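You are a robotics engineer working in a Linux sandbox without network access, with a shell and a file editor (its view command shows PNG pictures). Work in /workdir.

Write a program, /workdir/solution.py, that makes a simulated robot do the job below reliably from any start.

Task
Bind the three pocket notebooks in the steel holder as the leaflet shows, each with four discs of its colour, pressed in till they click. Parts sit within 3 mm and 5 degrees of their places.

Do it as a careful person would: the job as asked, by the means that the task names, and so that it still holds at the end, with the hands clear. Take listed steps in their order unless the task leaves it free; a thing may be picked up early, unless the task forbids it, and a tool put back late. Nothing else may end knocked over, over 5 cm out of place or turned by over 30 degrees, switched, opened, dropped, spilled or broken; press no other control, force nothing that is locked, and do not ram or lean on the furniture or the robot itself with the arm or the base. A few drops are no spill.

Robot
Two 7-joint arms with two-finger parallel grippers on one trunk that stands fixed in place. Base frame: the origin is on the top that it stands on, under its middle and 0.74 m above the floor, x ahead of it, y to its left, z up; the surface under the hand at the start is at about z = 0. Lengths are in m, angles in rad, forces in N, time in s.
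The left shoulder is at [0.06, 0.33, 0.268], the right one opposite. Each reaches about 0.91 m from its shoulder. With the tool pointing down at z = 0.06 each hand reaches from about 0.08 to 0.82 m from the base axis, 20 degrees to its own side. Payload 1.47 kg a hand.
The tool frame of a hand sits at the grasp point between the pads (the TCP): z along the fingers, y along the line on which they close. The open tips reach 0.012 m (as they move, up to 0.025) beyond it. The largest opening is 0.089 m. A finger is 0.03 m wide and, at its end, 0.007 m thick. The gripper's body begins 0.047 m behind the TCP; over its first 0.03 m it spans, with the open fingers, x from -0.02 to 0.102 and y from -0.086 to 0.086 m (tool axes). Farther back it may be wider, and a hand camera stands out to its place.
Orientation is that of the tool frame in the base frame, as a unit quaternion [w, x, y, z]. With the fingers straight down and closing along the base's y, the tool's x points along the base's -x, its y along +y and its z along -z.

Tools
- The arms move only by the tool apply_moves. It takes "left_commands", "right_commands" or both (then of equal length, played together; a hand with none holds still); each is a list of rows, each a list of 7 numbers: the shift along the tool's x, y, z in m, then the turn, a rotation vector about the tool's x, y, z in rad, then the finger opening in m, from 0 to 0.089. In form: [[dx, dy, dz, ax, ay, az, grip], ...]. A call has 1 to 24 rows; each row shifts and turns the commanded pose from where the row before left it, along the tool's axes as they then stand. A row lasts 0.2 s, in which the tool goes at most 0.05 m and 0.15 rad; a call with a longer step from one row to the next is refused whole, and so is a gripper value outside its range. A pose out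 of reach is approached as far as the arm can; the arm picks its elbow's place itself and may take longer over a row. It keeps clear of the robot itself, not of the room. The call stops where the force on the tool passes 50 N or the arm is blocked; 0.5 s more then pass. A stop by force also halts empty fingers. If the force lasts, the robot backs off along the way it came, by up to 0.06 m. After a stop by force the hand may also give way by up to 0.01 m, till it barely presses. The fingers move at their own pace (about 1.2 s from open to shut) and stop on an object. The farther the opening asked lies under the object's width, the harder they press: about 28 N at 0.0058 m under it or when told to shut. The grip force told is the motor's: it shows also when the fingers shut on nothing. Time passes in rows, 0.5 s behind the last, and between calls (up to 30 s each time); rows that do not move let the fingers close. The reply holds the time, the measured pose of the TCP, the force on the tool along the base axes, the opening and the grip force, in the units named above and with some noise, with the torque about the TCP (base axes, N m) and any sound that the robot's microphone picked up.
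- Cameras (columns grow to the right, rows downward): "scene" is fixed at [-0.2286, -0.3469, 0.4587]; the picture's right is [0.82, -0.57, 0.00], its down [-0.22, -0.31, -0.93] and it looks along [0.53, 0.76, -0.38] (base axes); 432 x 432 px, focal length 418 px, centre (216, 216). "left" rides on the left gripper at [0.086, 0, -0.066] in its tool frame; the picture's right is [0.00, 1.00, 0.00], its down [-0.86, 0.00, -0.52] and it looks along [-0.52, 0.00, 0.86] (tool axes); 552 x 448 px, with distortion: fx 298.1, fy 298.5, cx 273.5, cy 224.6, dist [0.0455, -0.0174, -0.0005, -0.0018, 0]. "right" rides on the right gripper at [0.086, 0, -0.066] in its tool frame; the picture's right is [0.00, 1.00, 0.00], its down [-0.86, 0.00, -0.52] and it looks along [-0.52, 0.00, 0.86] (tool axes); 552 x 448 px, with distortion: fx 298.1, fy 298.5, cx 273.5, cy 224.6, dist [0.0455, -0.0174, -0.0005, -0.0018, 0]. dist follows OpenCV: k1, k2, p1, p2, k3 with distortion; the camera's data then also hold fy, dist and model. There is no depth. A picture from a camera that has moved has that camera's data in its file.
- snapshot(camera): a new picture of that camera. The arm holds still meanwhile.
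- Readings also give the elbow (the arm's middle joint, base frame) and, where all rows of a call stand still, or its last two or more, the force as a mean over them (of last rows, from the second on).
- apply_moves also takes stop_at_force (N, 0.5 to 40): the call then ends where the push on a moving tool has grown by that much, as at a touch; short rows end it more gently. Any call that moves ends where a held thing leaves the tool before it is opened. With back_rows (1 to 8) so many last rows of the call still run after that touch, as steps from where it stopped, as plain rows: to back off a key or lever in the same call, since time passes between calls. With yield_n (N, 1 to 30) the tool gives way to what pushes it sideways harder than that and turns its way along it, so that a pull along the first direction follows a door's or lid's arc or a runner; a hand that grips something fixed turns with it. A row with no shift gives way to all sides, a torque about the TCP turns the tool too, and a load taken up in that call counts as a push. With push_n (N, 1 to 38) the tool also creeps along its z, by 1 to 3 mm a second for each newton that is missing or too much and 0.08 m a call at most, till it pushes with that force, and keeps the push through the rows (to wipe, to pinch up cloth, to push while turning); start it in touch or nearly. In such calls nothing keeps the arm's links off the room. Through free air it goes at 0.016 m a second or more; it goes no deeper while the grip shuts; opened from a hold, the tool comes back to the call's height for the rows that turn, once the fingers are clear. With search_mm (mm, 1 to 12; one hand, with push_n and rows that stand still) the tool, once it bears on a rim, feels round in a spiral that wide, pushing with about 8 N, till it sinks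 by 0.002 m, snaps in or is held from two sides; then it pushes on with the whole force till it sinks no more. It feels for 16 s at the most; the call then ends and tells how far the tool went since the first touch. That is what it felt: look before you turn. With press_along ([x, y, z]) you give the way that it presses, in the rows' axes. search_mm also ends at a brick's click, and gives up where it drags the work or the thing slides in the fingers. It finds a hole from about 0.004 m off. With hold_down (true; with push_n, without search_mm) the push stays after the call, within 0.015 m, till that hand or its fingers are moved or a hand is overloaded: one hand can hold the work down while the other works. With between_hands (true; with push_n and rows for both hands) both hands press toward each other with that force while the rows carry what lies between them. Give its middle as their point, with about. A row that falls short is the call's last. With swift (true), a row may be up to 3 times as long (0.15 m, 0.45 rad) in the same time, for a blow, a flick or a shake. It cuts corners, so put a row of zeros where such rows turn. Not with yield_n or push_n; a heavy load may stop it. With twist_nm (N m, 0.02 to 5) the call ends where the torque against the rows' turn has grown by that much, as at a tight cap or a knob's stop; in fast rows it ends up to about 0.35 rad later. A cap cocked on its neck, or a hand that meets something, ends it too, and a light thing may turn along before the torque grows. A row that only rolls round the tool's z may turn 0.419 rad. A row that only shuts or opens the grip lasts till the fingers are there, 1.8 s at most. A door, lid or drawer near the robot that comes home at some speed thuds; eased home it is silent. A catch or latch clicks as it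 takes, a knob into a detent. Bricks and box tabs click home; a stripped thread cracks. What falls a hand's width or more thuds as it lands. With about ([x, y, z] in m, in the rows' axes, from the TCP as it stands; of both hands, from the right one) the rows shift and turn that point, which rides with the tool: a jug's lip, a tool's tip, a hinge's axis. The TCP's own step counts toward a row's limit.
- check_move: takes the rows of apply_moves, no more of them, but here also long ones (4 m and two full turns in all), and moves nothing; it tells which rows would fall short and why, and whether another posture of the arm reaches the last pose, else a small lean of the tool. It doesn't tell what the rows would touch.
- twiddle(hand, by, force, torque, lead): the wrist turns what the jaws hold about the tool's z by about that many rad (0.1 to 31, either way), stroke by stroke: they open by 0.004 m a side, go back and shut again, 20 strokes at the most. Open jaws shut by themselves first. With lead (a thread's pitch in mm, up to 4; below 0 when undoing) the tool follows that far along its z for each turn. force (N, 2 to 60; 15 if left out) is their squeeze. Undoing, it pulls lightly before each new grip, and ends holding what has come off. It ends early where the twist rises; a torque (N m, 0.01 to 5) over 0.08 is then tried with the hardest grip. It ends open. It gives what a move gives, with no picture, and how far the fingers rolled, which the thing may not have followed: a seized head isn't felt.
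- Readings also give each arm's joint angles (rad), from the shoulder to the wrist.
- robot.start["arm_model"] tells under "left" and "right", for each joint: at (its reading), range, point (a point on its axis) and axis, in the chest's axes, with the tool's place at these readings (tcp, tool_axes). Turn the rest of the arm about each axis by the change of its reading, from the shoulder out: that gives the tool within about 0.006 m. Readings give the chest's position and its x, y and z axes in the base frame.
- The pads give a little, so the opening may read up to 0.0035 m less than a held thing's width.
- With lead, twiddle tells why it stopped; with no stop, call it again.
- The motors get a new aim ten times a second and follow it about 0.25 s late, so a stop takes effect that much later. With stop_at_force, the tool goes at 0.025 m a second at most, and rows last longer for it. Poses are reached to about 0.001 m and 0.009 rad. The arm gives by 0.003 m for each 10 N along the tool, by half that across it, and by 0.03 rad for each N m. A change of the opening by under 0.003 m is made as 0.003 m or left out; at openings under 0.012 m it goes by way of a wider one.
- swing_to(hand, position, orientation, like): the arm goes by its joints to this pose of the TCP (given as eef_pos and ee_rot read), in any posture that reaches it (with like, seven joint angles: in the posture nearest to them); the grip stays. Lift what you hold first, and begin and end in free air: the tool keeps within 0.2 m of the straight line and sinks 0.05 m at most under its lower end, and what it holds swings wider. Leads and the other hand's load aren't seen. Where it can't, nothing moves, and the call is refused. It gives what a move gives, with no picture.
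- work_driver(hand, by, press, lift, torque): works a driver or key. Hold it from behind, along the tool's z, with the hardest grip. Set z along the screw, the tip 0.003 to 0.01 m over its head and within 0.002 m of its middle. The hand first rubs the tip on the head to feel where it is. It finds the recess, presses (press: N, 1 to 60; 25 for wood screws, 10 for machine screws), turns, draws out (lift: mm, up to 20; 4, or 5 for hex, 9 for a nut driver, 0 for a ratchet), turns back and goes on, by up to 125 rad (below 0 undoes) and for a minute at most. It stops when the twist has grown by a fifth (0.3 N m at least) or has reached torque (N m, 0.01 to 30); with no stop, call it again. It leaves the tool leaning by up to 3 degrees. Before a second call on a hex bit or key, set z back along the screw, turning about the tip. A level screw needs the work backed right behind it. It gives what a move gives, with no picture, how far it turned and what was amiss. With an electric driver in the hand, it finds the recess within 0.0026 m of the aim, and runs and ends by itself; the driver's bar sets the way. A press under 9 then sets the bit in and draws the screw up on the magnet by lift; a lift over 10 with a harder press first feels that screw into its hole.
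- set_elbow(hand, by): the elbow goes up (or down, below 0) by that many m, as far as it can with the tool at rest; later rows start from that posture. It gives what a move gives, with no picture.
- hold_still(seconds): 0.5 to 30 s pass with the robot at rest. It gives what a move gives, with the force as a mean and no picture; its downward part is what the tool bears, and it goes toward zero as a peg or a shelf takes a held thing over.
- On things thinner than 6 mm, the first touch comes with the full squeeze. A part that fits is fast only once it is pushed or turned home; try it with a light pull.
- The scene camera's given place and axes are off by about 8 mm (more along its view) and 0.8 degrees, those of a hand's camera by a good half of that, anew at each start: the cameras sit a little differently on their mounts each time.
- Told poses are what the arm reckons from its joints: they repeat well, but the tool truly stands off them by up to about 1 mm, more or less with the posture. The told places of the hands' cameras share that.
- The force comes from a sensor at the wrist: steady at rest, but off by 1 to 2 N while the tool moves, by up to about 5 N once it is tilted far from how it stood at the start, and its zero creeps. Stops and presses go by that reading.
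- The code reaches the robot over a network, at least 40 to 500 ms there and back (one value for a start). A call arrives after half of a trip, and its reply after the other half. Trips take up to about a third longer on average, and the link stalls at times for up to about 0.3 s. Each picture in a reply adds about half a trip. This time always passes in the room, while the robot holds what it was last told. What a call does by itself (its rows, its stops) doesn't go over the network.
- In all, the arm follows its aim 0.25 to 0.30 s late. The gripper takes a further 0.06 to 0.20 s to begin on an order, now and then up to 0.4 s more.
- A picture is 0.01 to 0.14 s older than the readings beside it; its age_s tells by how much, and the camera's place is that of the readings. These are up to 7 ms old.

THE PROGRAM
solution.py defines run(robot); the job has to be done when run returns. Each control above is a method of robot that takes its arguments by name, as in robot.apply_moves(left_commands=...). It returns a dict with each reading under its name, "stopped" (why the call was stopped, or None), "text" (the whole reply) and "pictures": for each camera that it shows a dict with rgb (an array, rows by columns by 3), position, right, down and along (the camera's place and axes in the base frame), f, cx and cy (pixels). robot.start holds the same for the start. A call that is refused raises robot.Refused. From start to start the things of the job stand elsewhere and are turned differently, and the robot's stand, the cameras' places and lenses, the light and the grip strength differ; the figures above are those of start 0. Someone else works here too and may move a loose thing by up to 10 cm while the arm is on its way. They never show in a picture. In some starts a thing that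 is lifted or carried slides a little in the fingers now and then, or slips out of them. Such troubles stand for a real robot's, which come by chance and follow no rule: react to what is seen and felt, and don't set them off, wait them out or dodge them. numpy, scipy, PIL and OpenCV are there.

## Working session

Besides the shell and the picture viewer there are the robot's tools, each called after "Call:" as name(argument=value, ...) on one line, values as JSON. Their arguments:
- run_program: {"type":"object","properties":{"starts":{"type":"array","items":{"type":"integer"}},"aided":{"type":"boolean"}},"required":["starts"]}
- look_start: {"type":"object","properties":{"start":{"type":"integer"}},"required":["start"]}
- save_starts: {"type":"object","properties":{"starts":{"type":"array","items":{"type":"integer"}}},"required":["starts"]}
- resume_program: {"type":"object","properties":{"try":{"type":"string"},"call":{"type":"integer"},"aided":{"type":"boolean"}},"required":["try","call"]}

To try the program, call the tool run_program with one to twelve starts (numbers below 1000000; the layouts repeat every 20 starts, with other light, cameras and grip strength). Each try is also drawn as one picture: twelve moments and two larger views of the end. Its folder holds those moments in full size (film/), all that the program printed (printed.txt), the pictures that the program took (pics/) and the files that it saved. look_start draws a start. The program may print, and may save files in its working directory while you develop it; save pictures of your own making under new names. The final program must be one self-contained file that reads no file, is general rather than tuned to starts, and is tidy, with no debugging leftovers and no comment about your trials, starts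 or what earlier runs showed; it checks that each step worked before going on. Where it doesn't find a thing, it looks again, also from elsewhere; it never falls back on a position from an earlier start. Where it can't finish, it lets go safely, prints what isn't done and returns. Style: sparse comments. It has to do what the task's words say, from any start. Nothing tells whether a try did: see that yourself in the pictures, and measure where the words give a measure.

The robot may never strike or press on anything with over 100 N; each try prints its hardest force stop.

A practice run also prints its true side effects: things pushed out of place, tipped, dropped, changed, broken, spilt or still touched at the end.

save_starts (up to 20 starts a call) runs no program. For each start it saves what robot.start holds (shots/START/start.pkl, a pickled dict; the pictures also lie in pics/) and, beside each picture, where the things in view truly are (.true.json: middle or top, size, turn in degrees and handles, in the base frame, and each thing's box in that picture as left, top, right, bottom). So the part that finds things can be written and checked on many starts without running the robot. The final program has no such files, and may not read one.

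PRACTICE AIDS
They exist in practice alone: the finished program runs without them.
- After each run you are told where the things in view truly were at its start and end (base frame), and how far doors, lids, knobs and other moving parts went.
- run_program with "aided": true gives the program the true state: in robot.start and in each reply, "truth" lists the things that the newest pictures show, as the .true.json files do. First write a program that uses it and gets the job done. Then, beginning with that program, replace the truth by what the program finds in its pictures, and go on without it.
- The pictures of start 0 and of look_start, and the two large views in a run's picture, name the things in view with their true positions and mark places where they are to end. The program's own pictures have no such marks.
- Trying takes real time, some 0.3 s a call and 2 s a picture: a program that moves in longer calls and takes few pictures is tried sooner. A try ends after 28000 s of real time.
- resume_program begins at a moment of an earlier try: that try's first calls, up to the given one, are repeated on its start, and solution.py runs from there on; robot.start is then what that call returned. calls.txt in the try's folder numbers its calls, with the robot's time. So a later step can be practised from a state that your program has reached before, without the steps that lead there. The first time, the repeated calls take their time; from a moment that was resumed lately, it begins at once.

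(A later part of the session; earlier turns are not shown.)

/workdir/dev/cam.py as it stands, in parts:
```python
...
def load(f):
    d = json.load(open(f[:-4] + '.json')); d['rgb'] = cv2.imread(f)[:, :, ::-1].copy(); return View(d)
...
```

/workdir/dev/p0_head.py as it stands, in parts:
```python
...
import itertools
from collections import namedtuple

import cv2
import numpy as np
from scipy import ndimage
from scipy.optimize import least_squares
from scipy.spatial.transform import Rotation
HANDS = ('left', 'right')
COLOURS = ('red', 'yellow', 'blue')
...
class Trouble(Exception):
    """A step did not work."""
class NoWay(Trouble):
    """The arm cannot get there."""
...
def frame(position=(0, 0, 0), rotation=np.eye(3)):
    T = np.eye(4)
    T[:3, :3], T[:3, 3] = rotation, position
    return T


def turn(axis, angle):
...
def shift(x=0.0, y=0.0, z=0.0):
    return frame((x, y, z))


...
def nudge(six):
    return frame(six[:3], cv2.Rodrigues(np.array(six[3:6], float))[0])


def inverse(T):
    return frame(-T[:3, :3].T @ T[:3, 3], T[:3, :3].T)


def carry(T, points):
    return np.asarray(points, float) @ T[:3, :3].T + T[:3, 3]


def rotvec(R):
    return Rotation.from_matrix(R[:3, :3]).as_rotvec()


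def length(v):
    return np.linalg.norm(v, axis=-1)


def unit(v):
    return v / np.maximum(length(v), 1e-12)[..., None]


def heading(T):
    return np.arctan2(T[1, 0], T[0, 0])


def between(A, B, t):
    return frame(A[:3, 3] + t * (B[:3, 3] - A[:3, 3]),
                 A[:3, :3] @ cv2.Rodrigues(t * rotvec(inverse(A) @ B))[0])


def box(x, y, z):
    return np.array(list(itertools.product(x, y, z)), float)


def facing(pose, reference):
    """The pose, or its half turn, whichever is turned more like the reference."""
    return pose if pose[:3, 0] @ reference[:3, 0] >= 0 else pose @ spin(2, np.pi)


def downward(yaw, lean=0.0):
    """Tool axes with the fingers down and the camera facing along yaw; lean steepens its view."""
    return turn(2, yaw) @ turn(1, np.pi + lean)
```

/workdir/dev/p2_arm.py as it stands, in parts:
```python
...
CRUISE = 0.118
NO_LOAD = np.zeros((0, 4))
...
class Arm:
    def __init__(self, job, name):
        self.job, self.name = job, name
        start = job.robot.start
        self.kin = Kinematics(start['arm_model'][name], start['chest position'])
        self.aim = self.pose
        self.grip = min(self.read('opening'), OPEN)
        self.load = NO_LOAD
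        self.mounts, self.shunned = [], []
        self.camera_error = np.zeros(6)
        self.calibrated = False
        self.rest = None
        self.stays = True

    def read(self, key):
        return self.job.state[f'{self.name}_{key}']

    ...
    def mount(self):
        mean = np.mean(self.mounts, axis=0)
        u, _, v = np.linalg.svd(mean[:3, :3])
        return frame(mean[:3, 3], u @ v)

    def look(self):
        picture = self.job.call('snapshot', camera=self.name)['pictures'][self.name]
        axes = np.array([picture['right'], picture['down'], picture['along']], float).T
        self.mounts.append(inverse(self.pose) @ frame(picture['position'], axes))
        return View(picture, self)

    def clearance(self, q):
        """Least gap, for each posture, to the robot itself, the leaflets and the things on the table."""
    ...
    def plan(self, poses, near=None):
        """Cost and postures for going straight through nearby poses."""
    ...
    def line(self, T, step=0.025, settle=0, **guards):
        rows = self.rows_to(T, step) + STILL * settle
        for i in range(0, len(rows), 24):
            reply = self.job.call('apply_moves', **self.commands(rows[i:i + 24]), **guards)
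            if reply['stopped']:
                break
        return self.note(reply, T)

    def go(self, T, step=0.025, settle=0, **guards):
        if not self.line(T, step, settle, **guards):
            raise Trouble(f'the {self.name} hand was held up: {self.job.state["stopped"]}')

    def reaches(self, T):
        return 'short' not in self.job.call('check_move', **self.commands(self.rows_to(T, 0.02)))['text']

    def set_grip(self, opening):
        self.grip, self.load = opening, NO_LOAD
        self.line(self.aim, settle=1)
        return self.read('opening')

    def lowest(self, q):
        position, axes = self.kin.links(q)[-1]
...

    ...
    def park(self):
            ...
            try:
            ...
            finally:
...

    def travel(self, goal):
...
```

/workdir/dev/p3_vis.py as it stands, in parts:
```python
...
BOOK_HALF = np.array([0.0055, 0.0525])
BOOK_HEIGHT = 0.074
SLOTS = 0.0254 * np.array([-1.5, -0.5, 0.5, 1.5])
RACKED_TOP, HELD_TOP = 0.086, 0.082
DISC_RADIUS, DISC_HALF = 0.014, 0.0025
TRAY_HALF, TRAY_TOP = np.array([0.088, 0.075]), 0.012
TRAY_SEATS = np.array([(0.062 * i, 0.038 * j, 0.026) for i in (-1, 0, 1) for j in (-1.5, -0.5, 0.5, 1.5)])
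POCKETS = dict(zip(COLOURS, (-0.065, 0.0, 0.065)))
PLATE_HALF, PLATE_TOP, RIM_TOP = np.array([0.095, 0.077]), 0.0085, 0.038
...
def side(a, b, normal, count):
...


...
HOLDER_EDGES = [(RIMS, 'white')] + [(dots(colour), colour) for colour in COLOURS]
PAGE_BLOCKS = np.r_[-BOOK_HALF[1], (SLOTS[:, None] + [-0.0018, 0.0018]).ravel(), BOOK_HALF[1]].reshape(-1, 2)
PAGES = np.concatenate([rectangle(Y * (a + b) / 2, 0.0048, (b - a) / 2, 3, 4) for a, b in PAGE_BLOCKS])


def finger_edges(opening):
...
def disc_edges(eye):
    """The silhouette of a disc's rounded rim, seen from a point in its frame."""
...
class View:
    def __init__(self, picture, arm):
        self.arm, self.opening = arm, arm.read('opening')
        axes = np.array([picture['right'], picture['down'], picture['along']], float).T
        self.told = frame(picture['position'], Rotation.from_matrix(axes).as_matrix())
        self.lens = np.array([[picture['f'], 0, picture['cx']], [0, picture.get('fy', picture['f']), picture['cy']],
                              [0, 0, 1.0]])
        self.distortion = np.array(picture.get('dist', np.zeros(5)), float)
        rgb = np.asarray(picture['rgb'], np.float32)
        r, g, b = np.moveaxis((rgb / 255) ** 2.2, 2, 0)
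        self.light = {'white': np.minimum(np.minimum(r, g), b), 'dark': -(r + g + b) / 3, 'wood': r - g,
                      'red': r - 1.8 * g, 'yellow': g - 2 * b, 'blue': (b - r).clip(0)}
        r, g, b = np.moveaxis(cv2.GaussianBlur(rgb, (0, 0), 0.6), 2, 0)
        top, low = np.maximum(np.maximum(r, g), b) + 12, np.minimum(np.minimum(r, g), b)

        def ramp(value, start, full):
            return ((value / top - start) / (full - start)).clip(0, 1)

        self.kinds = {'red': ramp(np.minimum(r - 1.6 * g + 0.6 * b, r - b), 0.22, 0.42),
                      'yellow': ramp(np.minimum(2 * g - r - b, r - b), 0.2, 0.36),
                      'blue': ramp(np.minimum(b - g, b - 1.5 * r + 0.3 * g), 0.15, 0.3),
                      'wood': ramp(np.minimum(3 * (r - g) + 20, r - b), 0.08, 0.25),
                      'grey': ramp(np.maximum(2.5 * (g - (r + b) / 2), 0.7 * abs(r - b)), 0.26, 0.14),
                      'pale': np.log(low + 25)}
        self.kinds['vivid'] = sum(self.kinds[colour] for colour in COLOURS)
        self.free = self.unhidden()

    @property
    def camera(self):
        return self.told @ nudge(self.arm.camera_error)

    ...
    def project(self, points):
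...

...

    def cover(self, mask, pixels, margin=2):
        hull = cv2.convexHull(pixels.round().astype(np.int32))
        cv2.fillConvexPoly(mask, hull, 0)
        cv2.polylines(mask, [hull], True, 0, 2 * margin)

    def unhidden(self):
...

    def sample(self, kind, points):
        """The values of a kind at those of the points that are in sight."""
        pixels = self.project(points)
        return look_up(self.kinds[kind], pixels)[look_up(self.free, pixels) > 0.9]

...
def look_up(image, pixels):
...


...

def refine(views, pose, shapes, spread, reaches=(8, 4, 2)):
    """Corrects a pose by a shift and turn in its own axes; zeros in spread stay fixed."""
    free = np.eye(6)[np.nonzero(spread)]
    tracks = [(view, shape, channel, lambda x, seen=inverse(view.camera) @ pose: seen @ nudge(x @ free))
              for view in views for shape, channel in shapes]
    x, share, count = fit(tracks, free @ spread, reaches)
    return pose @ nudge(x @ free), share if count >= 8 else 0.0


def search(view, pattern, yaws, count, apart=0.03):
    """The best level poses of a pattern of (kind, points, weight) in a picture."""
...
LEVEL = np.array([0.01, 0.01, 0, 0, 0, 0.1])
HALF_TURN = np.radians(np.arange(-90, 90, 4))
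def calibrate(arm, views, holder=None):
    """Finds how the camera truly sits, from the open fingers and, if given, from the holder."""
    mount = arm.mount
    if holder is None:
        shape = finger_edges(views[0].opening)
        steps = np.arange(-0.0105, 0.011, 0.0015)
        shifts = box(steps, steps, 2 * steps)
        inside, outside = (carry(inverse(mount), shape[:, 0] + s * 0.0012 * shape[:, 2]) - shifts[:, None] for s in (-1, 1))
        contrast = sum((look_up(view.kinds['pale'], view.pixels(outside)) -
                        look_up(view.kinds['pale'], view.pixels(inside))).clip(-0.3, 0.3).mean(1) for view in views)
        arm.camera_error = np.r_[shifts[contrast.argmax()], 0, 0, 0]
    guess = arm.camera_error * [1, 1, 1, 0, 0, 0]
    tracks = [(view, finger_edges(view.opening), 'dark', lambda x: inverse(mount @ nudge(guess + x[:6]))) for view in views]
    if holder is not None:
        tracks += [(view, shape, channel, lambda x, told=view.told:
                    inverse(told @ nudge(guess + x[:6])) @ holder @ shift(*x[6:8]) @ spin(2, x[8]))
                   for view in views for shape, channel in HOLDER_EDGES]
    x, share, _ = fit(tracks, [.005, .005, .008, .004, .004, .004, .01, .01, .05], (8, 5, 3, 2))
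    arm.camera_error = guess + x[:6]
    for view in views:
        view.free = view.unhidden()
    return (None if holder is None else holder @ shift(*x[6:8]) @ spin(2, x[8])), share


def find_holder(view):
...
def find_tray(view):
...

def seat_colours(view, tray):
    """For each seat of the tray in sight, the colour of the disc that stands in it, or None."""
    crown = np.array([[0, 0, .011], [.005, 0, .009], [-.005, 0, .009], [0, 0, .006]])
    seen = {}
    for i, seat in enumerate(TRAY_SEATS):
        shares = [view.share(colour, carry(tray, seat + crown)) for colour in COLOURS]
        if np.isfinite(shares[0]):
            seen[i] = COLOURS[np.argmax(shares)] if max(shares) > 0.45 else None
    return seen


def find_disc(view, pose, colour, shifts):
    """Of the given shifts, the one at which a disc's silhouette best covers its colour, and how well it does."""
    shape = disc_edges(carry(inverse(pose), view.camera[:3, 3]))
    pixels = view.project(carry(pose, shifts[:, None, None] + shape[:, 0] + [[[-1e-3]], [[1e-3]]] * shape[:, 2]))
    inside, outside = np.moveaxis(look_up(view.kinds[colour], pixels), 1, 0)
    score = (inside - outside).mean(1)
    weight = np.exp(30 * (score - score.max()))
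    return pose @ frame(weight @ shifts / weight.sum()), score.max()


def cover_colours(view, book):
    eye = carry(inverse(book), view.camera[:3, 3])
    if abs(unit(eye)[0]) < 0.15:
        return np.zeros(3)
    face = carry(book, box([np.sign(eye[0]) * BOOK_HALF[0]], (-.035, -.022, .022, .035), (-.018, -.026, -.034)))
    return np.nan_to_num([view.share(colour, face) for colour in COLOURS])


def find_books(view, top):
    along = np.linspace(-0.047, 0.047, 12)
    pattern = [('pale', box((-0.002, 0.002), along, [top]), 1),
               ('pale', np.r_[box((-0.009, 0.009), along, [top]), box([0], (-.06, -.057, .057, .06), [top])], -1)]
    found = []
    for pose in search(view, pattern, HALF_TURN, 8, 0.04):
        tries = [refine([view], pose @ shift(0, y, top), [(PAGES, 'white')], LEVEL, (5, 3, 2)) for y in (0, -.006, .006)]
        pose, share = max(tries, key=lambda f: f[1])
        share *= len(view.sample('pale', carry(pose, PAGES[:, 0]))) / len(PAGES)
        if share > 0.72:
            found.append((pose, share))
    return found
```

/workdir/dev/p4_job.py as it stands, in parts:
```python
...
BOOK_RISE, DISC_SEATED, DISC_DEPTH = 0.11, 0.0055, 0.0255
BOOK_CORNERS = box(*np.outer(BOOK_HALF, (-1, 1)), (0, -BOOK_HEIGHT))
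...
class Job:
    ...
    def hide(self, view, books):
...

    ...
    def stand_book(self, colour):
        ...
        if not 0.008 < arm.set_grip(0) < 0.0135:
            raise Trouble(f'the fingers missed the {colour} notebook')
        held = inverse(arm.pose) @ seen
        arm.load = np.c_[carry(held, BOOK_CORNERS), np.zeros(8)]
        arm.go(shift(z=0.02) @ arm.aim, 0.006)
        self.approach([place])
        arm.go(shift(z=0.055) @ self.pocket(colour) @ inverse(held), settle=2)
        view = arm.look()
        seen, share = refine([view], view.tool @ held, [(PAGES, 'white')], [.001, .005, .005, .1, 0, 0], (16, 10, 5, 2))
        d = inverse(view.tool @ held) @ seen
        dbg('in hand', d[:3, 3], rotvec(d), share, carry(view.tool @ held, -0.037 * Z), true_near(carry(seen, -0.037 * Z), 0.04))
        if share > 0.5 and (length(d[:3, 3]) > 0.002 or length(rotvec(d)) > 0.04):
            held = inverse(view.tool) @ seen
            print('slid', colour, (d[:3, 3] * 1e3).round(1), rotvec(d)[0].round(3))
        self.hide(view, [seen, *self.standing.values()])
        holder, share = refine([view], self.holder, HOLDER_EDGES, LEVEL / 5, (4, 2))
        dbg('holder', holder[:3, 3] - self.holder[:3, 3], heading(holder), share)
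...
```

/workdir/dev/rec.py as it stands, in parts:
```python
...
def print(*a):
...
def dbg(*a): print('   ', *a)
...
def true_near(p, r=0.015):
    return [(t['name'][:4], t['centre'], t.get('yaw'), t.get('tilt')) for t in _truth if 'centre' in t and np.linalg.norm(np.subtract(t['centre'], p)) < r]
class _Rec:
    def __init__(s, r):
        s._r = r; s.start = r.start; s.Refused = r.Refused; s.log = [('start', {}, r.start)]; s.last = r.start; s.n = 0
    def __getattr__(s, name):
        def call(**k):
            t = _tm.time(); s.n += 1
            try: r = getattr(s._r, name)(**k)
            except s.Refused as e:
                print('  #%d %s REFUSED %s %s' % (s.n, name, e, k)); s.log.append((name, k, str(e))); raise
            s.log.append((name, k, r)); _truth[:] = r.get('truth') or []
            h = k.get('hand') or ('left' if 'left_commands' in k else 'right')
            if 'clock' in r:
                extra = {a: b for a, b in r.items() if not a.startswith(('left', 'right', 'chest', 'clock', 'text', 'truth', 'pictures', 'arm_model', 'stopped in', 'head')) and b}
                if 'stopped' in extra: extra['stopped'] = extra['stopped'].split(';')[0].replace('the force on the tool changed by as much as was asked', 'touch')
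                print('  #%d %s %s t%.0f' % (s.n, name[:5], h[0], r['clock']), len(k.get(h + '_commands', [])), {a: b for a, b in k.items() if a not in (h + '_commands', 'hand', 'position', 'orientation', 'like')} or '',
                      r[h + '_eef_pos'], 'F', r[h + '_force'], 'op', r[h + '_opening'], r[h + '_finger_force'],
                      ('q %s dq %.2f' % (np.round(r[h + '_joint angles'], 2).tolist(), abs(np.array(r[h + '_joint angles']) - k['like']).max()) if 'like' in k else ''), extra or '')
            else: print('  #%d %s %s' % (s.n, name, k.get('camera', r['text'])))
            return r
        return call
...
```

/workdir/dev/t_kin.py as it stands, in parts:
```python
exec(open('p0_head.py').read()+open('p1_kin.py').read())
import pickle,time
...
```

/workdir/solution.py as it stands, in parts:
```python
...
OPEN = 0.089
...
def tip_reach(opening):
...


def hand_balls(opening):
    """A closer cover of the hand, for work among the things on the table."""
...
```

View /workdir/tmp/m.png

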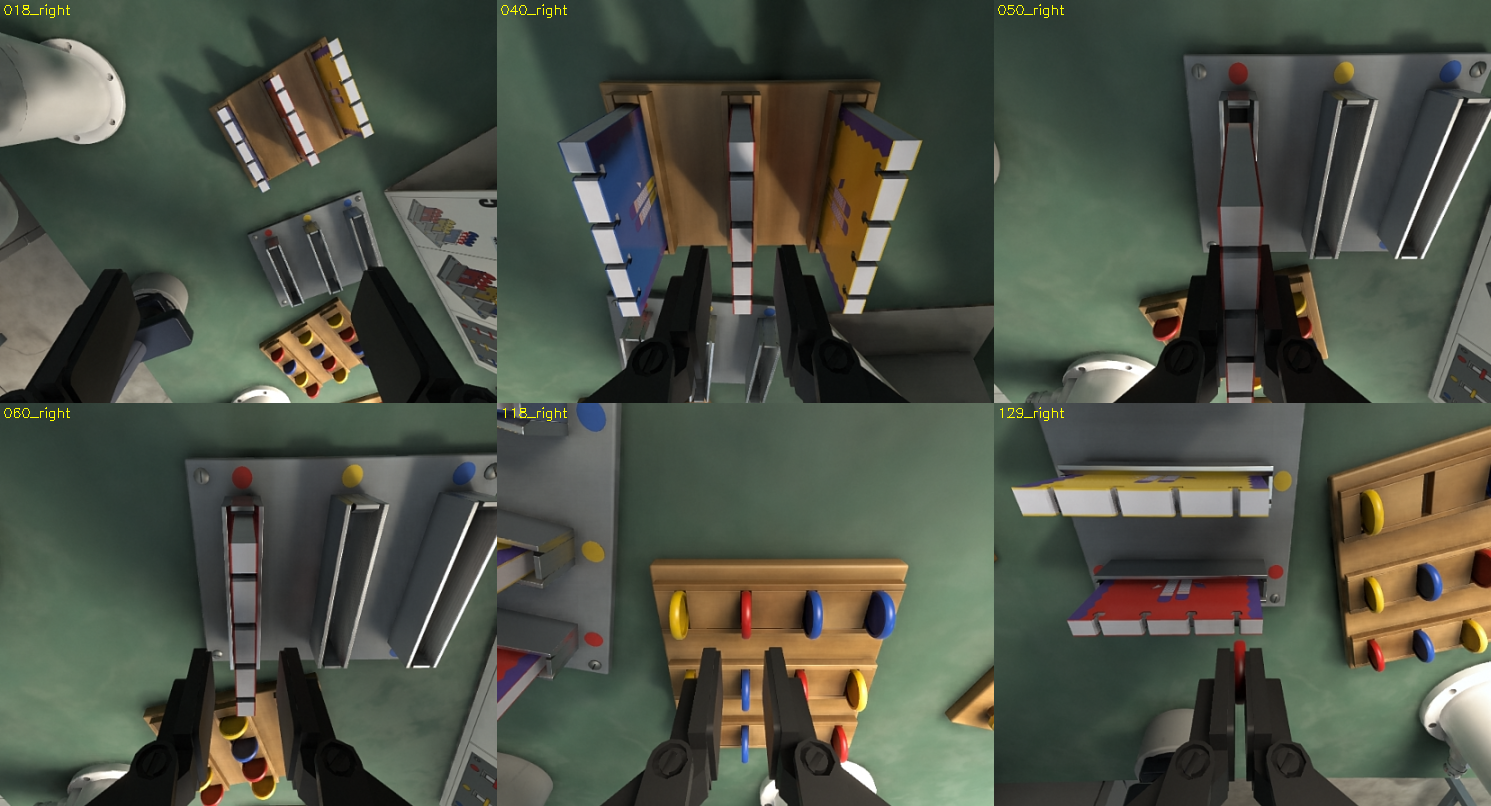

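```bash
cd /workdir; python3 -c "
import json,glob,collections
for s in range(20):
    c={}
    for f in glob.glob(f'shots/{s}/pics/*.true.json'):
        d=json.load(open(f))
        for t in (d if isinstance(d,list) else d.get('things',d)):
            if 'rack' in t['name'] or 'board' in t['name']: c[t['name']]=t
    print(s, [str(t)[:200] for t in c.values()])
"
```

```text
0 ["{'name': 'notebook rack', 'centre': [0.219, 0.567, 0.013], 'size': [0.128, 0.17, 0.026], 'yaw': -68.0, 'tilt': 0, 'foot_top_z': [0.0, 0.026], 'box': [268, -4, 404, 77]}"]
1 []
2 []
3 []
4 []
5 []
6 []
7 []
8 ["{'name': 'disc rack', 'centre': [0.287, 0.053, 0.01], 'size': [0.15, 0.176, 0.019], 'yaw': -83.0, 'tilt': 0, 'foot_top_z': [0.0, 0.019]}"]
9 []
10 []
11 ["{'name': 'notebook rack', 'centre': [0.32, 0.543, 0.013], 'size': [0.128, 0.17, 0.026], 'yaw': -120.0, 'tilt': 0, 'foot_top_z': [0.0, 0.026], 'box': [205, -4, 372, 157]}"]
12 ["{'name': 'peg board', 'centre': [0.297, -0.14, 0.011], 'size': [0.11, 0.17, 0.022], 'yaw': -90.0, 'tilt': 0, 'foot_top_z': [0.0, 0.022]}", "{'name': 'notebook rack', 'centre': [0.216, 0.457, 0.013], 'size': [0.128, 0.17, 0.026], 'yaw': -81.0, 'tilt': 0, 'foot_top_z': [0.0, 0.026], 'box': [240, -3, 367, 52]}"]
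13 ["{'name': 'notebook rack', 'centre': [0.32, 0.541, 0.013], 'size': [0.128, 0.17, 0.026], 'yaw': -72.0, 'tilt': 0, 'foot_top_z': [0.0, 0.026], 'box': [193, -4, 337, 161]}"]
14 []
15 []
16 ["{'name': 'disc rack', 'centre': [0.325, 0.044, 0.01], 'size': [0.15, 0.176, 0.019], 'yaw': -76.0, 'tilt': 0, 'foot_top_z': [0.0, 0.019], 'box': [-10, -6, 58, 115]}"]
17 ["{'name': 'peg board', 'centre': [0.297, -0.44, 0.011], 'size': [0.11, 0.17, 0.022], 'yaw': -90.0, 'tilt': 0, 'foot_top_z': [0.0, 0.022]}"]
18 []
19 []
```

```bash
cd /workdir; grep -h "fingers\|votes\|find_tray\|find_holder\|racked" runs/013_*/trace.txt runs/011_start{0,17}/trace.txt | cut -c1-110 | awk '{k=$1; a[k]=a[k] " | " ($1=="fingers"?substr($2,1,4):($1=="votes"?$0:substr($NF,1,4)))} END{for(k in a) print k, a[k]}' | tr -s ' '; grep -h "^    book \[\|^    holder" runs/013_*/trace.txt | awk '{print $1, substr($NF,1,4)}' | sort | awk '{a[$1]=a[$1] " " $2} END{for(k in a) print k, substr(a[k],1,100)}'; grep -h "^    after" runs/013_*/trace.txt | sed 's/.*\] \(0\.[0-9]*\) \[.*/\1/' | sort | head -5
```

```text
find_tray | 0.90 | 0.97 | 0.90 | 0.95 | 0.87 | 0.92 | 0.89 | 0.95 | 0.87 | 0.96 | 0.93 | 0.94 | 0.85 | 0.97 | 0.97 | 0.97
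racked | 1.0 | 1.0 | 1.0 | 0.98 | 0.95 | 0.84 | 0.95 | 0.82 | 0.94 | 1.0 | 1.0 | 0.98 | 0.87 | 1.0 | 1.0 | 0.85 | 0.81 | 0.78 | 1.0 | 0.94 | 0.9 | 0.81 | 0.8 | 0.75
votes | votes [1. 0. 0. 0. 0.996 0. 0. 0. 1. ] | votes [1. 0. 0. 0. 1. 0. 0. 0. 1.] | votes [1. 0. 0. 0. 0.9998 0. 0. 0. 1. ] | votes [1. 0. 0. 0. 1. 0. 0. 0. 1.] | votes [1. 0. 0. 0. 1. 0. 0. 0. 1.] | votes [1. 0. 0. 0. 1. 0. 0. 0. 1.] | votes [1. 0. 0. 0. 1. 0. 0. 0. 0.9487] | votes [1. 0. 0. 0. 1. 0. 0. 0. 1.]
find_holder | 0.98 | 0.93 | 0.93 | 0.93 | 0.87 | 0.93 | 0.91 | 0.87
fingers | 0.91 | 0.94 | 0.89 | 0.88 | 0.84 | 0.86 | 1.0 | 0.94 | 0.89 | 0.92 | 0.86 | 0.94 | 0.96 | 0.85 | 0.87 | 0.91
book  0.55 0.58 0.6 0.61 0.62 0.64 0.64 0.64 0.64 0.67 0.67 0.68 0.68 0.7 0.71 0.71 0.71 0.72 0.72 0.75 0
holder  0.79 0.85 0.86 0.87 0.87 0.87 0.88 0.88 0.89 0.89 0.89 0.9 0.90 0.90 0.90 0.93 0.94 0.94
0.5255001
0.53942287
0.5415009
0.54353863
0.5439275
```

```bash
cd /workdir/dev; mkdir -p old; cp p4_job.py old/p4_job_v1.py; rm p4_job.py
cat > p4_table.py <<'EOF'
# ---------------------------------------------------------------- the table

Way = namedtuple('Way', 'cost arm posture pose opening')


def cheapest(ways):
    return sorted(filter(None, ways), key=lambda way: way[0])


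def solid(pose, half_x, half_y, top):
    return inverse(frame((*pose[:2, 3], 0), turn(2, heading(pose)))), np.array([half_x, half_y, top])


class Table:
    """Knows where the things are, and how the hands get among them."""

    def __init__(self, robot):
        self.robot, self.state = robot, robot.start
        self.random = np.random.default_rng(0)
        self.arms = [Arm(self, name) for name in HANDS]
        hands = [arm.pose[1, 3] for arm in self.arms]
        self.room = [min(-0.5, min(hands) - 0.2), max(0.5, max(hands) + 0.2)]
        self.middle = np.mean(hands)
        self.holder = self.tray = None
        self.racked, self.seats, self.standing, self.fitted = {}, {}, set(), set()
        self.overviews = []
        self.clicks = 0

    def call(self, tool, **arguments):
        reply = getattr(self.robot, tool)(**arguments)
        if 'clock' in reply:
            self.state = reply
        self.clicks += any(sound in str(reply.get('heard')) for sound in ('snap', 'click'))
        return reply

    def pocket(self, colour):
        return self.holder @ shift(POCKETS[colour], 0, HELD_TOP)

    def slot(self, colour, number):
        return self.pocket(colour) @ shift(0, SLOTS[number], DISC_SEATED)

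    def seat(self, number):
        return self.tray @ frame(TRAY_SEATS[number])

    # -------- room to move

    def leaflet_foot(self, y):
        foot = np.full(np.shape(y), 0.41 if self.holder is None else self.holder[0, 3] + 0.11)
        for pose, size in [(self.tray, 0.105)] + [(book, 0.04) for book in self.racked.values()]:
            if pose is not None:
                foot = np.maximum(foot, pose[0, 3] + size - (abs(y - pose[1, 3]) - 0.1).clip(0))
        return foot

    def solids(self):
        things = [solid(self.holder, 9, 9, 0), solid(self.holder, *PLATE_HALF, PLATE_TOP),
                  solid(self.tray, *TRAY_HALF, TRAY_RAILS)]
        things += [solid(self.pocket(colour), 0.011, 0.058, RIM_TOP) for colour in COLOURS]
        things += [solid(book, *BOOK_HALF, book[2, 3])
                   for book in (*self.racked.values(), *map(self.pocket, self.standing))]
        discs = [self.seat(i) for i in self.seats] + [self.slot(*place) for place in self.fitted]
        return things + [solid(disc, 0.012, DISC_HALF, disc[2, 3] + DISC_RADIUS) for disc in discs]

    def gap(self, T, opening):
        balls = hand_balls(opening)
        return min((length((abs(carry(into @ T, balls[:, :3])) - half).clip(0)) - balls[:, 3]).min()
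                   for into, half in self.solids())

    def way(self, arm, T, opening, rise):
        """How an arm comes down to a pose from above, if it can."""
        if self.gap(T, opening) < 0.002:
            return None
        cost, postures = arm.plan([shift(z=rise) @ T, T], arm.joints)
        if not np.isfinite(cost):
            return None
        return Way(cost + 1.5 * np.arccos(min(-T[2, 2], 1)), arm, postures[0], T, opening)

    def approach(self, ways):
        for way in cheapest(ways)[:6]:
            with suppress(NoWay):
                way.arm.travel(way.posture)
                if way.arm.reaches(way.pose):
                    return way
            dbg('shunned', way.arm.name, way.pose[:3, 3], way.posture, way.arm.clearance(way.posture))  #dev
            way.arm.shunned.append(way.posture)
        raise NoWay('no arm gets there')

    # -------- looking

    def look_at(self, point, distance, arms=None, slant=0.1, dislike=lambda yaw: 0):
        """A picture with the point in the part of the view that the fingers leave free."""
        options = []
        for arm, yaw, extra in itertools.product(arms or self.arms, np.arange(16) * np.pi / 8, (0, 0.2, -0.2)):
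            axes = downward(yaw, 0.3 - slant - extra)
            eye = point + distance * turn(2, yaw) @ turn(1, -slant - extra) @ Z
            cost, q = arm.plan([frame(eye - axes @ arm.mount[:3, 3], axes)], arm.joints)
            if np.isfinite(cost) and arm.clearance(q)[0] > 0.012:
                options.append((cost + 2 * abs(extra) + dislike(yaw), arm, q[0]))
        for _, arm, q in cheapest(options)[:8]:
            with suppress(NoWay):
                arm.travel(q)
                arm.set_grip(OPEN)
                return arm.look()
        raise NoWay('no camera gets there')

    def circle(self, point, distance, arms=None, slant=0.1, dislike=lambda yaw: 0):
        """Pictures of a point, each from another side."""
        yaws = []
        for _ in range(4):
            view = self.look_at(point, distance, arms, slant, lambda yaw: dislike(yaw) + sum(
                2 * max(np.cos(yaw - used) + 0.2, 0) ** 2 for used in yaws))
            yaws.append(heading(view.tool) + np.pi)
            yield view

    def scan(self, places):
        """The overviews that are still good, then new ones of these places."""
        yield from list(self.overviews)
        for x, y in places:
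            try:
                view = self.look_at(np.array([x, np.clip(y, self.room[0] + 0.1, self.room[1] - 0.1), 0]), 0.4)
            except NoWay:
                continue
            self.overviews.append(view)
            yield view

    def beside_holder(self, way):
        return self.holder[:2, 3] + [1, way] * np.array(
            [(-0.04, 0.22), (-0.12, 0.2), (0, 0.35), (0.05, 0.2), (-0.12, 0.33), (-0.12, 0), (0, -0.25)])

    def survey_holder(self):
        for arm in self.arms:
            share = calibrate(arm, [arm.look()])[1]  #dev
            dbg('fingers', share, arm.camera_error)  #dev
            #rel calibrate(arm, [arm.look()])
        for view in self.scan([(0.29, self.middle + y) for y in (0.08, -0.15, 0.3, -0.35, 0, 0.2, -0.25)]):
            holder, score = find_holder(view)
            dbg('find_holder', holder[:2, 3], score)  #dev
            if score > 0.6:
                self.holder = holder
                self.room = [min(self.room[0], holder[1, 3] - 0.52), max(self.room[1], holder[1, 3] + 0.52)]
                return self.choose_rests()
        raise Trouble('the holder is not found')

    def choose_rests(self):
        for arm in self.arms:
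            outward = np.sign(arm.kin.shoulder[1]) * np.arange(0, 1.5, 0.1)
            options = [arm.plan([frame(arm.kin.shoulder + turn(2, a) @ [0.3, 0, 0.06], downward(a + np.pi))])
                       for a in outward]
            arm.rest = cheapest((cost - 0.5 * abs(a), q) for a, (cost, q) in zip(outward, options))[0][1][0]
        for arm in self.arms:
            arm.stays = False

    def survey_discs(self):
        for view in self.scan(self.beside_holder(-1)):
            tray, score = find_tray(view)
            dbg('find_tray', tray[:2, 3], score)  #dev
            if score > 0.78:
                break
        else:
            raise Trouble('the disc tray is not found')
        self.tray, self.seats = tray, {}
        for view in itertools.islice(self.circle(tray[:3, 3], 0.27), 3):
            closer, score = find_tray(view)
            if score > 0.78:
                self.tray = facing(closer, tray)
            self.seats.update(seat_colours(view, self.tray))
            dbg('tray', self.tray[:2, 3], score, ''.join(self.seats.get(i, '-')[0] for i in range(12)))  #dev
            if len(self.seats) + len(self.fitted) >= len(TRAY_SEATS):
                break

    def survey_books(self):
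        wanted = [colour for colour in COLOURS if colour not in self.standing]
        books = []
        for view in self.scan(self.beside_holder(1)):
            known = books + [self.pocket(colour) for colour in self.standing]
            books += [facing(book, self.holder) for book in find_books(view)
                      if all(length((book - other)[:2, 3]) > 0.03 for other in known)]
            dbg('books', [b[:2, 3] for b in books])  #dev
            if len(books) >= len(wanted):
                break
        else:
            raise Trouble('not all notebooks are found standing')
        votes = np.zeros((len(books), len(wanted)))
        for view in self.circle(np.mean(books, axis=0)[:3, 3] - 0.02 * Z, 0.26, slant=0.55,
                                dislike=lambda yaw: 4 * np.sin(yaw - heading(books[0])) ** 2):
            votes += np.nan_to_num([[cover_share(view, book, colour) for colour in wanted] for book in books])
            columns, rows = linear_sum_assignment(-votes.T)
            dbg('votes', votes[rows].ravel())  #dev
            if (votes[rows, columns] < 0.4).sum() <= (len(books) == len(wanted)):
                self.racked = {colour: books[i] for colour, i in zip(wanted, rows)}
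                return
        raise Trouble('the colours of the notebooks are not seen')

    def prepare(self, arm):
        """Measures the holder and an arm's camera against each other, from two sides."""
        views = []
        for view in () if arm.calibrated else self.circle(self.holder[:3, 3] + 0.02 * Z, 0.25, [arm]):
            view.hide(map(self.pocket, self.standing))
            views.append(view)
            if len(views) > 1:
                holder, share = calibrate(arm, views[-2:], self.holder)
                dbg('calibrated', arm.name, share, arm.camera_error, holder[:3, 3], heading(holder))  #dev
                if share > 0.6:
                    self.holder, arm.calibrated = holder, True
                    break
        if not arm.calibrated:
            raise Trouble('the holder is not seen clearly')


EOF
cat > p5_job.py <<'EOF'
# ---------------------------------------------------------------- the job

BOOK_GAP, DISC_GAP = 0.028, 0.018
BOOK_RISE, DISC_DEPTH = 0.11, 0.0255
BOOK_GRASPS = [frame((0, end * along, -0.014 + 0.005 * abs(lean)), downward(end * np.pi / 2, lean)) @ shift(z=-0.006)
               for end in (1, -1) for lean, along in
               ((0, 0), (.25, .005), (-.25, 0), (.5, .015), (.5, .03), (.75, .03), (.9, .036), (1.05, .038))]
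BOOK_TRIES = 0.001 * np.array([(0, 0), (0, 4), (0, -4), (3, 0), (-3, 0), (0, 8), (0, -8)])


class Job(Table):
    def work(self):
        for survey in (self.survey_holder, self.survey_discs, self.survey_books):
            self.persist(survey)
        for colour in COLOURS:
            self.persist(self.stand_book, colour, survey=self.survey_books)
        for _ in range(2):
            for place in self.open_slots():
                self.persist(self.fit_disc, *place, survey=self.survey_discs)
            self.persist(self.inspect)
            if not self.open_slots():
                break

    def open_slots(self):
        return [place for place in itertools.product(COLOURS, range(len(SLOTS))) if place not in self.fitted]

    def persist(self, step, *arguments, survey=None):
        """Does a step; after a mishap it frees the hands, looks anew and tries again."""
        for attempt in range(6 if survey else 2):
            try:
                if attempt:
                    self.overviews.clear()
                    self.free_hands()
                    if survey:
                        survey()
                return step(*arguments)
            except (Trouble, self.robot.Refused) as trouble:
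                reason = str(trouble)
                print('setback:', reason)
                print('   at', step.__name__, arguments, '#%d' % self.robot.n, odd_things())  #dev
        raise Trouble(reason)

    def free_hands(self):
        """Puts back what a hand still holds, and lifts the hands."""
        for arm in sorted(self.arms, key=lambda arm: len(arm.load)):
            if len(arm.load):
                way = self.approach([arm.source])
                arm.go(shift(z=0.03) @ way.pose)
                self.push_down(arm, way.pose, 2, 0.002)
            if arm.grip == 0:
                arm.set_grip(arm.source.opening)
            arm.rise()

    def leave(self):
        with suppress(Trouble, self.robot.Refused):
            self.free_hands()
        for arm in self.arms:
            with suppress(Trouble, self.robot.Refused):
                if len(arm.load):
                    arm.line(shift(z=-arm.lowest(arm.joints)[0]) @ arm.aim, 0.004, stop_at_force=3)
                    arm.set_grip(arm.source.opening)
                arm.rise()
                if not arm.stays:
                    arm.park()

    def grasp(self, way, width, name):
        arm = way.arm
        arm.go(way.pose, 0.004, stop_at_force=6)
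        arm.source = way
        if not -0.003 < arm.set_grip(0) - width < 0.0025:
            raise Trouble(f'the fingers missed the {name}')

    def push_down(self, arm, goal, force, step, steer=0.0):
        """Goes down through the goal till it clicks or pushes with that force; gives the height over the goal."""
        zero, clicks = arm.read('force')[2], self.clicks
        arm.line(shift(z=-0.002) @ goal, step, stop_at_force=3)
        for _ in range(20):
            if self.clicks > clicks or arm.read('force')[2] - zero > force or arm.pose[2, 3] < goal[2, 3] - 0.007:
                break
            arm.line(shift(*steer * (goal - arm.pose)[:2, 3], -0.0022) @ arm.aim, 0.0012)
        return arm.pose[2, 3] - goal[2, 3]

    def inspect(self):
        """Looks the bound notebooks over; a disc that is not seen from any side counts as missing."""
        unseen = set(self.fitted)
        for view in self.circle(self.holder[:3, 3] + HELD_TOP * Z, 0.22):
            dbg('inspect', np.array([view.share(place[0], carry(self.slot(*place), DISC_CROWN)) for place in sorted(unseen)]).round(2))  #dev
            unseen = {place for place in unseen if not view.share(place[0], carry(self.slot(*place), DISC_CROWN)) > 0.3}
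            if not unseen:
                break
        self.fitted -= unseen

    # -------- notebooks

    def book_ways(self, colour):
        pairs = []
        for arm, grasp in itertools.product(self.arms, BOOK_GRASPS):
            pick, place = (self.way(arm, at @ grasp, BOOK_GAP, BOOK_RISE)
                           for at in (self.racked[colour], self.pocket(colour)))
            if pick and place:
                pairs.append((pick.cost + place.cost + 0.1 * length(pick.posture - place.posture), pick, place, grasp))
        if not pairs:
            raise NoWay(f'no arm reaches both the {colour} notebook and its pocket')
        return cheapest(pairs)[0][1:]

    def take_book(self, colour, pick, grasp):
        """Lifts a notebook out of the rack; gives its pose in the tool's frame."""
        arm, book = pick.arm, self.racked[colour]
        arm.set_grip(BOOK_GAP)
        self.approach([pick])
        arm.go(shift(z=0.048) @ pick.pose, settle=2)
        view = arm.look()
        seen, share = refine(view, book, BOOK_EDGES, LEVEL, (12, 6, 3, 2))
        dbg('racked', (inverse(book) @ seen)[:3, 3], heading(seen) - heading(book), [cover_share(view, other, c) for c, other in self.racked.items()], share)  #dev
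        if share < 0.55 or any(cover_share(view, other, c) < 0.15 for c, other in self.racked.items()
                               if length((other - book)[:2, 3]) < 0.1):
            raise Trouble(f'the {colour} notebook is not where it was')
        self.grasp(pick._replace(pose=seen @ grasp), 2 * BOOK_HALF[0], f'{colour} notebook')
        held = inverse(arm.pose) @ seen
        arm.load = np.c_[carry(held, BOOK_CORNERS), np.zeros(8)]
        arm.go(shift(z=0.02) @ arm.aim, 0.006)
        return held

    def stand_book(self, colour):
        pick, place, grasp = self.book_ways(colour)
        arm = pick.arm
        dbg('BOOK', colour, arm.name, pick.cost, place.cost, grasp[1, 3], np.arcsin(grasp[2, 0]))  #dev
        self.prepare(arm)
        held = self.take_book(colour, pick, grasp)
        self.approach([place])
        arm.go(shift(z=0.055) @ self.pocket(colour) @ inverse(held), settle=2)
        view = arm.look()
        seen, share = refine(view, view.tool @ held, BOOK_EDGES, [.001, .005, .005, .1, 0, 0], (16, 10, 5, 2))
        slide = inverse(view.tool @ held) @ seen
        dbg('in hand', slide[:3, 3], rotvec(slide), share, carry(view.tool @ held, -0.037 * Z), true_near(carry(seen, -0.037 * Z), 0.04))  #dev
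        if share > 0.5 and (length(slide[:3, 3]) > 0.0035 or length(rotvec(slide)) > 0.045):
            held = held @ slide
            print('slid', colour, (slide[:3, 3] * 1e3).round(1), rotvec(slide)[0].round(3))  #dev
        view.hide([seen, *map(self.pocket, self.standing)])
        holder, share = refine(view, self.holder, HOLDER_EDGES, LEVEL / 5, (4, 2))
        dbg('holder', holder[:3, 3] - self.holder[:3, 3], heading(holder), share)  #dev
        pocket = (holder if share > 0.5 else self.holder) @ shift(POCKETS[colour], 0, HELD_TOP)
        for x, y in BOOK_TRIES:
            goal = pocket @ shift(x, y) @ inverse(held)
            arm.go(shift(z=0.04) @ goal, settle=1)
            if self.push_down(arm, goal, 4, 0.002) < 0.008:
                break
            print('book high', colour, (arm.pose - goal)[2, 3].round(4))  #dev
            arm.line(shift(z=0.006) @ arm.pose)
        else:
            raise Trouble(f'the {colour} notebook does not enter its pocket')
        arm.line(shift(z=0.0005) @ arm.pose)
        arm.set_grip(BOOK_GAP)
        arm.go(shift(z=0.048) @ goal, settle=2)
        seen, share = refine(arm.look(), pocket, BOOK_EDGES, [.002, .002, .005, .03, 0, .03], (10, 5, 2))
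        dbg('standing', (inverse(pocket) @ seen)[:3, 3], rotvec(inverse(pocket) @ seen), share)  #dev
        if share < 0.5 or length((seen - pocket)[:3, 3]) > 0.005:
            raise Trouble(f'the {colour} notebook does not stand in its pocket')
        self.standing.add(colour)
        del self.racked[colour]

    # -------- discs

    def disc_ways(self, arm, disc, held=None):
        """Ways to take a standing disc or, given where one lies in the hand, to bring it there."""
        rise = CRUISE + DISC_RADIUS - disc[2, 3]
        return cheapest(self.way(arm, disc @ frame(rotation=downward(yaw, lean)) @ (
            shift(0.013 * lean, 0, -DISC_DEPTH) if held is None else frame(-held)), DISC_GAP, rise)
            for yaw in (0, np.pi) for lean in np.arange(-4, 6) * 0.15)

    def disc_choice(self, colour, number):
        options = []
        for arm in self.arms:
            places = self.disc_ways(arm, self.slot(colour, number), DISC_DEPTH * Z)
            for seat in [i for i, c in self.seats.items() if c == colour and places]:
                for pick in self.disc_ways(arm, self.seat(seat)):
                    ahead = min(way.cost + 0.1 * length(way.posture - pick.posture) for way in places)
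                    options.append((pick.cost + ahead + 0.3 * (not arm.calibrated), seat, pick))
        if not options:
            raise NoWay(f'no arm reaches both a {colour} disc and its slot')
        return cheapest(options)[0][1:]

    def take_disc(self, colour, seat, pick):
        """Lifts a disc out of the tray; gives its middle in the tool's frame."""
        arm, disc = pick.arm, self.seat(seat)
        arm.set_grip(DISC_GAP)
        self.approach([pick])
        arm.go(shift(z=0.042) @ pick.pose, settle=2)
        seen, score = find_disc(arm.look(), disc, colour, 0.008)
        dbg('seat', (inverse(disc) @ seen)[:3, 3], score, seen[:3, 3], true_near(seen[:3, 3]))  #dev
        if score < 0.4:
            raise Trouble(f'the {colour} disc is not where it was')
        pick = pick._replace(pose=seen @ inverse(disc) @ pick.pose)
        arm.go(shift(z=0.02) @ pick.pose)
        self.grasp(pick, 2 * DISC_HALF, f'{colour} disc')
        del self.seats[seat]
        held = carry(inverse(arm.pose), seen[:3, 3]) * [1, 0, 1]
        arm.load = np.array([[*held, DISC_RADIUS]])
        arm.go(shift(z=0.012) @ arm.aim, 0.004)
        return held

    def press_disc(self, arm, slot, grasp):
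        """Presses till it clicks. Stopped high, it tries further along the edge; else further across it."""
        along, across = [0, 1.5, -1.5, 3, -3], [0, -3, 3, -6, 6]
        clicks = self.clicks
        while along and across:
            goal = slot @ shift(0.001 * across[0], 0.001 * along[0]) @ grasp
            arm.go(shift(z=0.02) @ goal)
            height = self.push_down(arm, goal, 17, 0.0012, steer=1.0)
            dbg('pushed', height, arm.read('force'))  #dev
            if self.clicks > clicks:
                return
            print('no click', round(height, 4), (arm.pose - goal)[:2, 3], true_near(slot[:3, 3]))  #dev
            arm.line(shift(z=0.02) @ goal)
            (along if height > 0.004 else across).pop(0)
        raise Trouble('the disc does not click in')

    def fit_disc(self, colour, number):
        seat, pick = self.disc_choice(colour, number)
        arm = pick.arm
        dbg('DISC', colour, number, arm.name, seat, pick.cost, np.arcsin(pick.pose[2, 0]))  #dev
        self.prepare(arm)
        held = self.take_disc(colour, seat, pick)
        slot = self.slot(colour, number)
        grasp = inverse(slot) @ self.approach(self.disc_ways(arm, slot, held)).pose
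        arm.go(shift(z=0.028) @ slot @ grasp, settle=2)
        book, share = refine(arm.look(), self.pocket(colour), BOOK_EDGES, LEVEL / 4, (6, 3, 2))
        dbg('in hand', carry(arm.pose, held), true_near(carry(arm.pose, held), 0.02))  #dev
        dbg('book', (book - self.pocket(colour))[:3, 3], share)  #dev
        if share > 0.35:
            slot = book @ shift(0, SLOTS[number], DISC_SEATED)
        self.press_disc(arm, slot, grasp)
        self.fitted.add((colour, number))
        arm.load = NO_LOAD
        arm.line(shift(z=0.0005) @ arm.pose)
        arm.set_grip(DISC_GAP)
        arm.line(shift(z=0.04) @ arm.aim, settle=2)
        seen, score = find_disc(arm.look(), slot, colour, 0.004)  #dev
        dbg('after', (inverse(slot) @ seen)[:3, 3], score, true_near(slot[:3, 3]))  #dev
        #rel _, score = find_disc(arm.look(), slot, colour, 0.004)
        if score < 0.25:
            self.inspect()
        if (colour, number) not in self.fitted:
            raise Trouble(f'the {colour} disc did not stay in its slot')


def run(robot):
    job = Job(robot)
    try:
        job.work()
    except Trouble as trouble:
        print('stopped:', trouble)
    job.leave()
    undone = [f'{colour} notebook' for colour in COLOURS if colour not in job.standing]
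    undone += [f'{colour} disc {number + 1}' for colour, number in job.open_slots()]
    print('not done: ' + ', '.join(undone) if undone else 'all three notebooks are bound')
EOF
python3 - <<'EOF'
import re
def sub(f, a, b):
    s=open(f).read(); assert s.count(a)==1,(f,a,s.count(a)); open(f,'w').write(s.replace(a,b))
sub('p0_head.py','from collections import namedtuple\n','from collections import namedtuple\nfrom contextlib import suppress\n')
sub('p0_head.py','import least_squares','import least_squares, linear_sum_assignment')
s=open('p0_head.py').read(); s=re.sub(r'def between.*?\n\n\n','',s,flags=re.S); open('p0_head.py','w').write(s)
sub('p2_arm.py',"        self.load = NO_LOAD\n        self.mounts","        self.load, self.source = NO_LOAD, None\n        self.mounts")
sub('p2_arm.py',"""        self.grip, self.load = opening, NO_LOAD
        self.line(self.aim, settle=1)
""","""        if opening != self.grip:
            self.grip, self.load = opening, NO_LOAD
            self.line(self.aim, settle=1)
""")
sub('p3_vis.py',"DISC_RADIUS, DISC_HALF = 0.014, 0.0025\nTRAY_HALF, TRAY_TOP = np.array([0.088, 0.075]), 0.012\n",
 "DISC_RADIUS, DISC_HALF, DISC_SEATED = 0.014, 0.0025, 0.0055\nDISC_CROWN = np.array([[0, 0, .011], [.005, 0, .009], [-.005, 0, .009], [0, 0, .006]])\nTRAY_HALF, TRAY_TOP, TRAY_RAILS = np.array([0.088, 0.075]), 0.012, 0.019\n")
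sub('p3_vis.py',"BOOK_HEIGHT = 0.074\n","BOOK_CORNERS = box(*np.outer(BOOK_HALF, (-1, 1)), (0, -0.074))\n")
sub('p3_vis.py',"for a, b in PAGE_BLOCKS])\n","for a, b in PAGE_BLOCKS])\nBOOK_EDGES = [(PAGES, 'white')]\n")
sub('p3_vis.py',"        self.free = self.unhidden()\n\n    @property\n    def camera","        self.books = []\n        self.hide()\n\n    @property\n    def camera")
s=open('p3_vis.py').read()
a=s.index("    def cover(self"); b=s.index("    def sample(")
s=s[:a]+'''    def hide(self, books=()):
        """Masks what the fingers and the given notebooks cover."""
        self.books += books
        to_camera = inverse(self.arm.mount @ nudge(self.arm.camera_error))
        tip, y = tip_reach(self.opening), self.opening / 2
        finger = [box((-.0145, .0164), (y, y + .007), (tip, tip - .04)),
                  box((-.008, .0085), (y + .002, y + .014), (tip - .016, tip - .05)),
                  np.r_[box((-.016, .016), (y + .002, y + .02), (tip - .04,)),
                        box((-.016, .016), (y + .002, y + .052), (-.05,))],
                  box((-.025, .026), (0, .045), (-.052, -.06))]
        covered = [self.pixels(carry(to_camera, shape * [1, s, 1])) for shape in finger for s in (-1, 1)]
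        covered += [self.project(carry(book, BOOK_CORNERS)) for book in self.books]
        self.free = np.pad(np.ones(np.subtract(self.light['dark'].shape, 6), np.float32), 3)
        for pixels in covered:
            hull = cv2.convexHull(pixels.round().astype(np.int32))
            cv2.fillConvexPoly(self.free, hull, 0)
            cv2.polylines(self.free, [hull], True, 0, 6)

'''+s[b:]
s=s.replace("view.free = view.unhidden()","view.hide()")
s=s.replace("def refine(views,","def refine(view,").replace("refine([view],","refine(view,")
s=s.replace('''    tracks = [(view, shape, channel, lambda x, seen=inverse(view.camera) @ pose: seen @ nudge(x @ free))
              for view in views for shape, channel in shapes]
''','''    seen = inverse(view.camera) @ pose
    tracks = [(view, shape, channel, lambda x: seen @ nudge(x @ free)) for shape, channel in shapes]
''')
a=s.index("def seat_colours")
s=s[:a]+'''def seat_colours(view, tray):
    """The colours of the discs that stand in the tray, by seat."""
    shares = np.nan_to_num([[view.share(colour, carry(tray, seat + DISC_CROWN)) for colour in COLOURS]
                            for seat in TRAY_SEATS])
    return {i: COLOURS[share.argmax()] for i, share in enumerate(shares) if share.max() > 0.45}


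def find_disc(view, pose, colour, reach):
    """The level shift of a pose at which a disc's silhouette best covers its colour, and how well it does."""
    steps = np.linspace(-reach, reach, 49)
    shifts = box(steps, steps, [0]) @ pose[:3, :3]
    shape = disc_edges(carry(inverse(pose), view.camera[:3, 3]))
    pixels = view.project(carry(pose, shifts[:, None, None] + shape[:, 0] + [[[-1e-3]], [[1e-3]]] * shape[:, 2]))
    inside, outside = np.moveaxis(look_up(view.kinds[colour], pixels), 1, 0)
    score = (inside - outside).mean(1)
    weight = np.exp(30 * (score - score.max()))
    return pose @ frame(weight @ shifts / weight.sum()), score.max()


def cover_share(view, book, colour):
    """How much of a notebook's cover has this colour; not a number where the cover is out of sight."""
    eye = carry(inverse(book), view.camera[:3, 3])
    if abs(unit(eye)[0]) < 0.15:
        return np.nan
    face = box([np.sign(eye[0]) * BOOK_HALF[0]], (-.035, -.022, .022, .035), (-.018, -.026, -.034))
    return view.share(colour, carry(book, face))


def find_books(view):
    along, top = np.linspace(-0.047, 0.047, 12), [RACKED_TOP]
    pattern = [('pale', box((-0.002, 0.002), along, top), 1),
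               ('pale', np.r_[box((-0.009, 0.009), along, top), box([0], (-.06, -.057, .057, .06), top)], -1)]
    for pose in search(view, pattern, HALF_TURN, 8, 0.04):
        tries = [refine(view, pose @ shift(0, y, RACKED_TOP), BOOK_EDGES, LEVEL, (5, 3, 2)) for y in (0, -.006, .006)]
        book, share = max(tries, key=lambda f: f[1])
        if share * len(view.sample('pale', carry(book, PAGES[:, 0]))) / len(PAGES) > 0.72:
            yield book


'''
open('p3_vis.py','w').write(s)
sub('rec.py',"class _Rec:",'''def odd_things():
    ok = {'bind': (.026, .088, .087), 'pock': (.049, .045)}
    return [(t['name'][:4], t['centre'], t.get('yaw'), t.get('tilt')) for t in _truth if 'centre' in t and t['name'][:4] in ok and min(abs(t['centre'][2] - z) for z in ok[t['name'][:4]]) > .0015]
class _Rec:''')
sub('rec.py',"_truth[:] = r.get('truth') or []","_truth[:] = r.get('truth') or _truth")
EOF
cat > mk.sh <<'EOF'
#!/bin/bash
# mk.sh [extra.py] -> dev build; mk.sh rel -> clean build
cd /workdir/dev
if [ "$1" = rel ]; then cat p[0-9]_*.py | grep -v '  #dev$' | sed 's/#rel //' > ../solution.py
else cat p[0-9]_*.py "$@" rec.py > ../solution.py; fi
python3 -c "import ast;ast.parse(open('../solution.py').read())"
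EOF
./mk.sh rel; python3 -m pyflakes ../solution.py 2>&1 | head; ./mk.sh; grep -n "self.job\b" p2_arm.py | wc -l
```

```text
python3.13: No module named pyflakes
14
```

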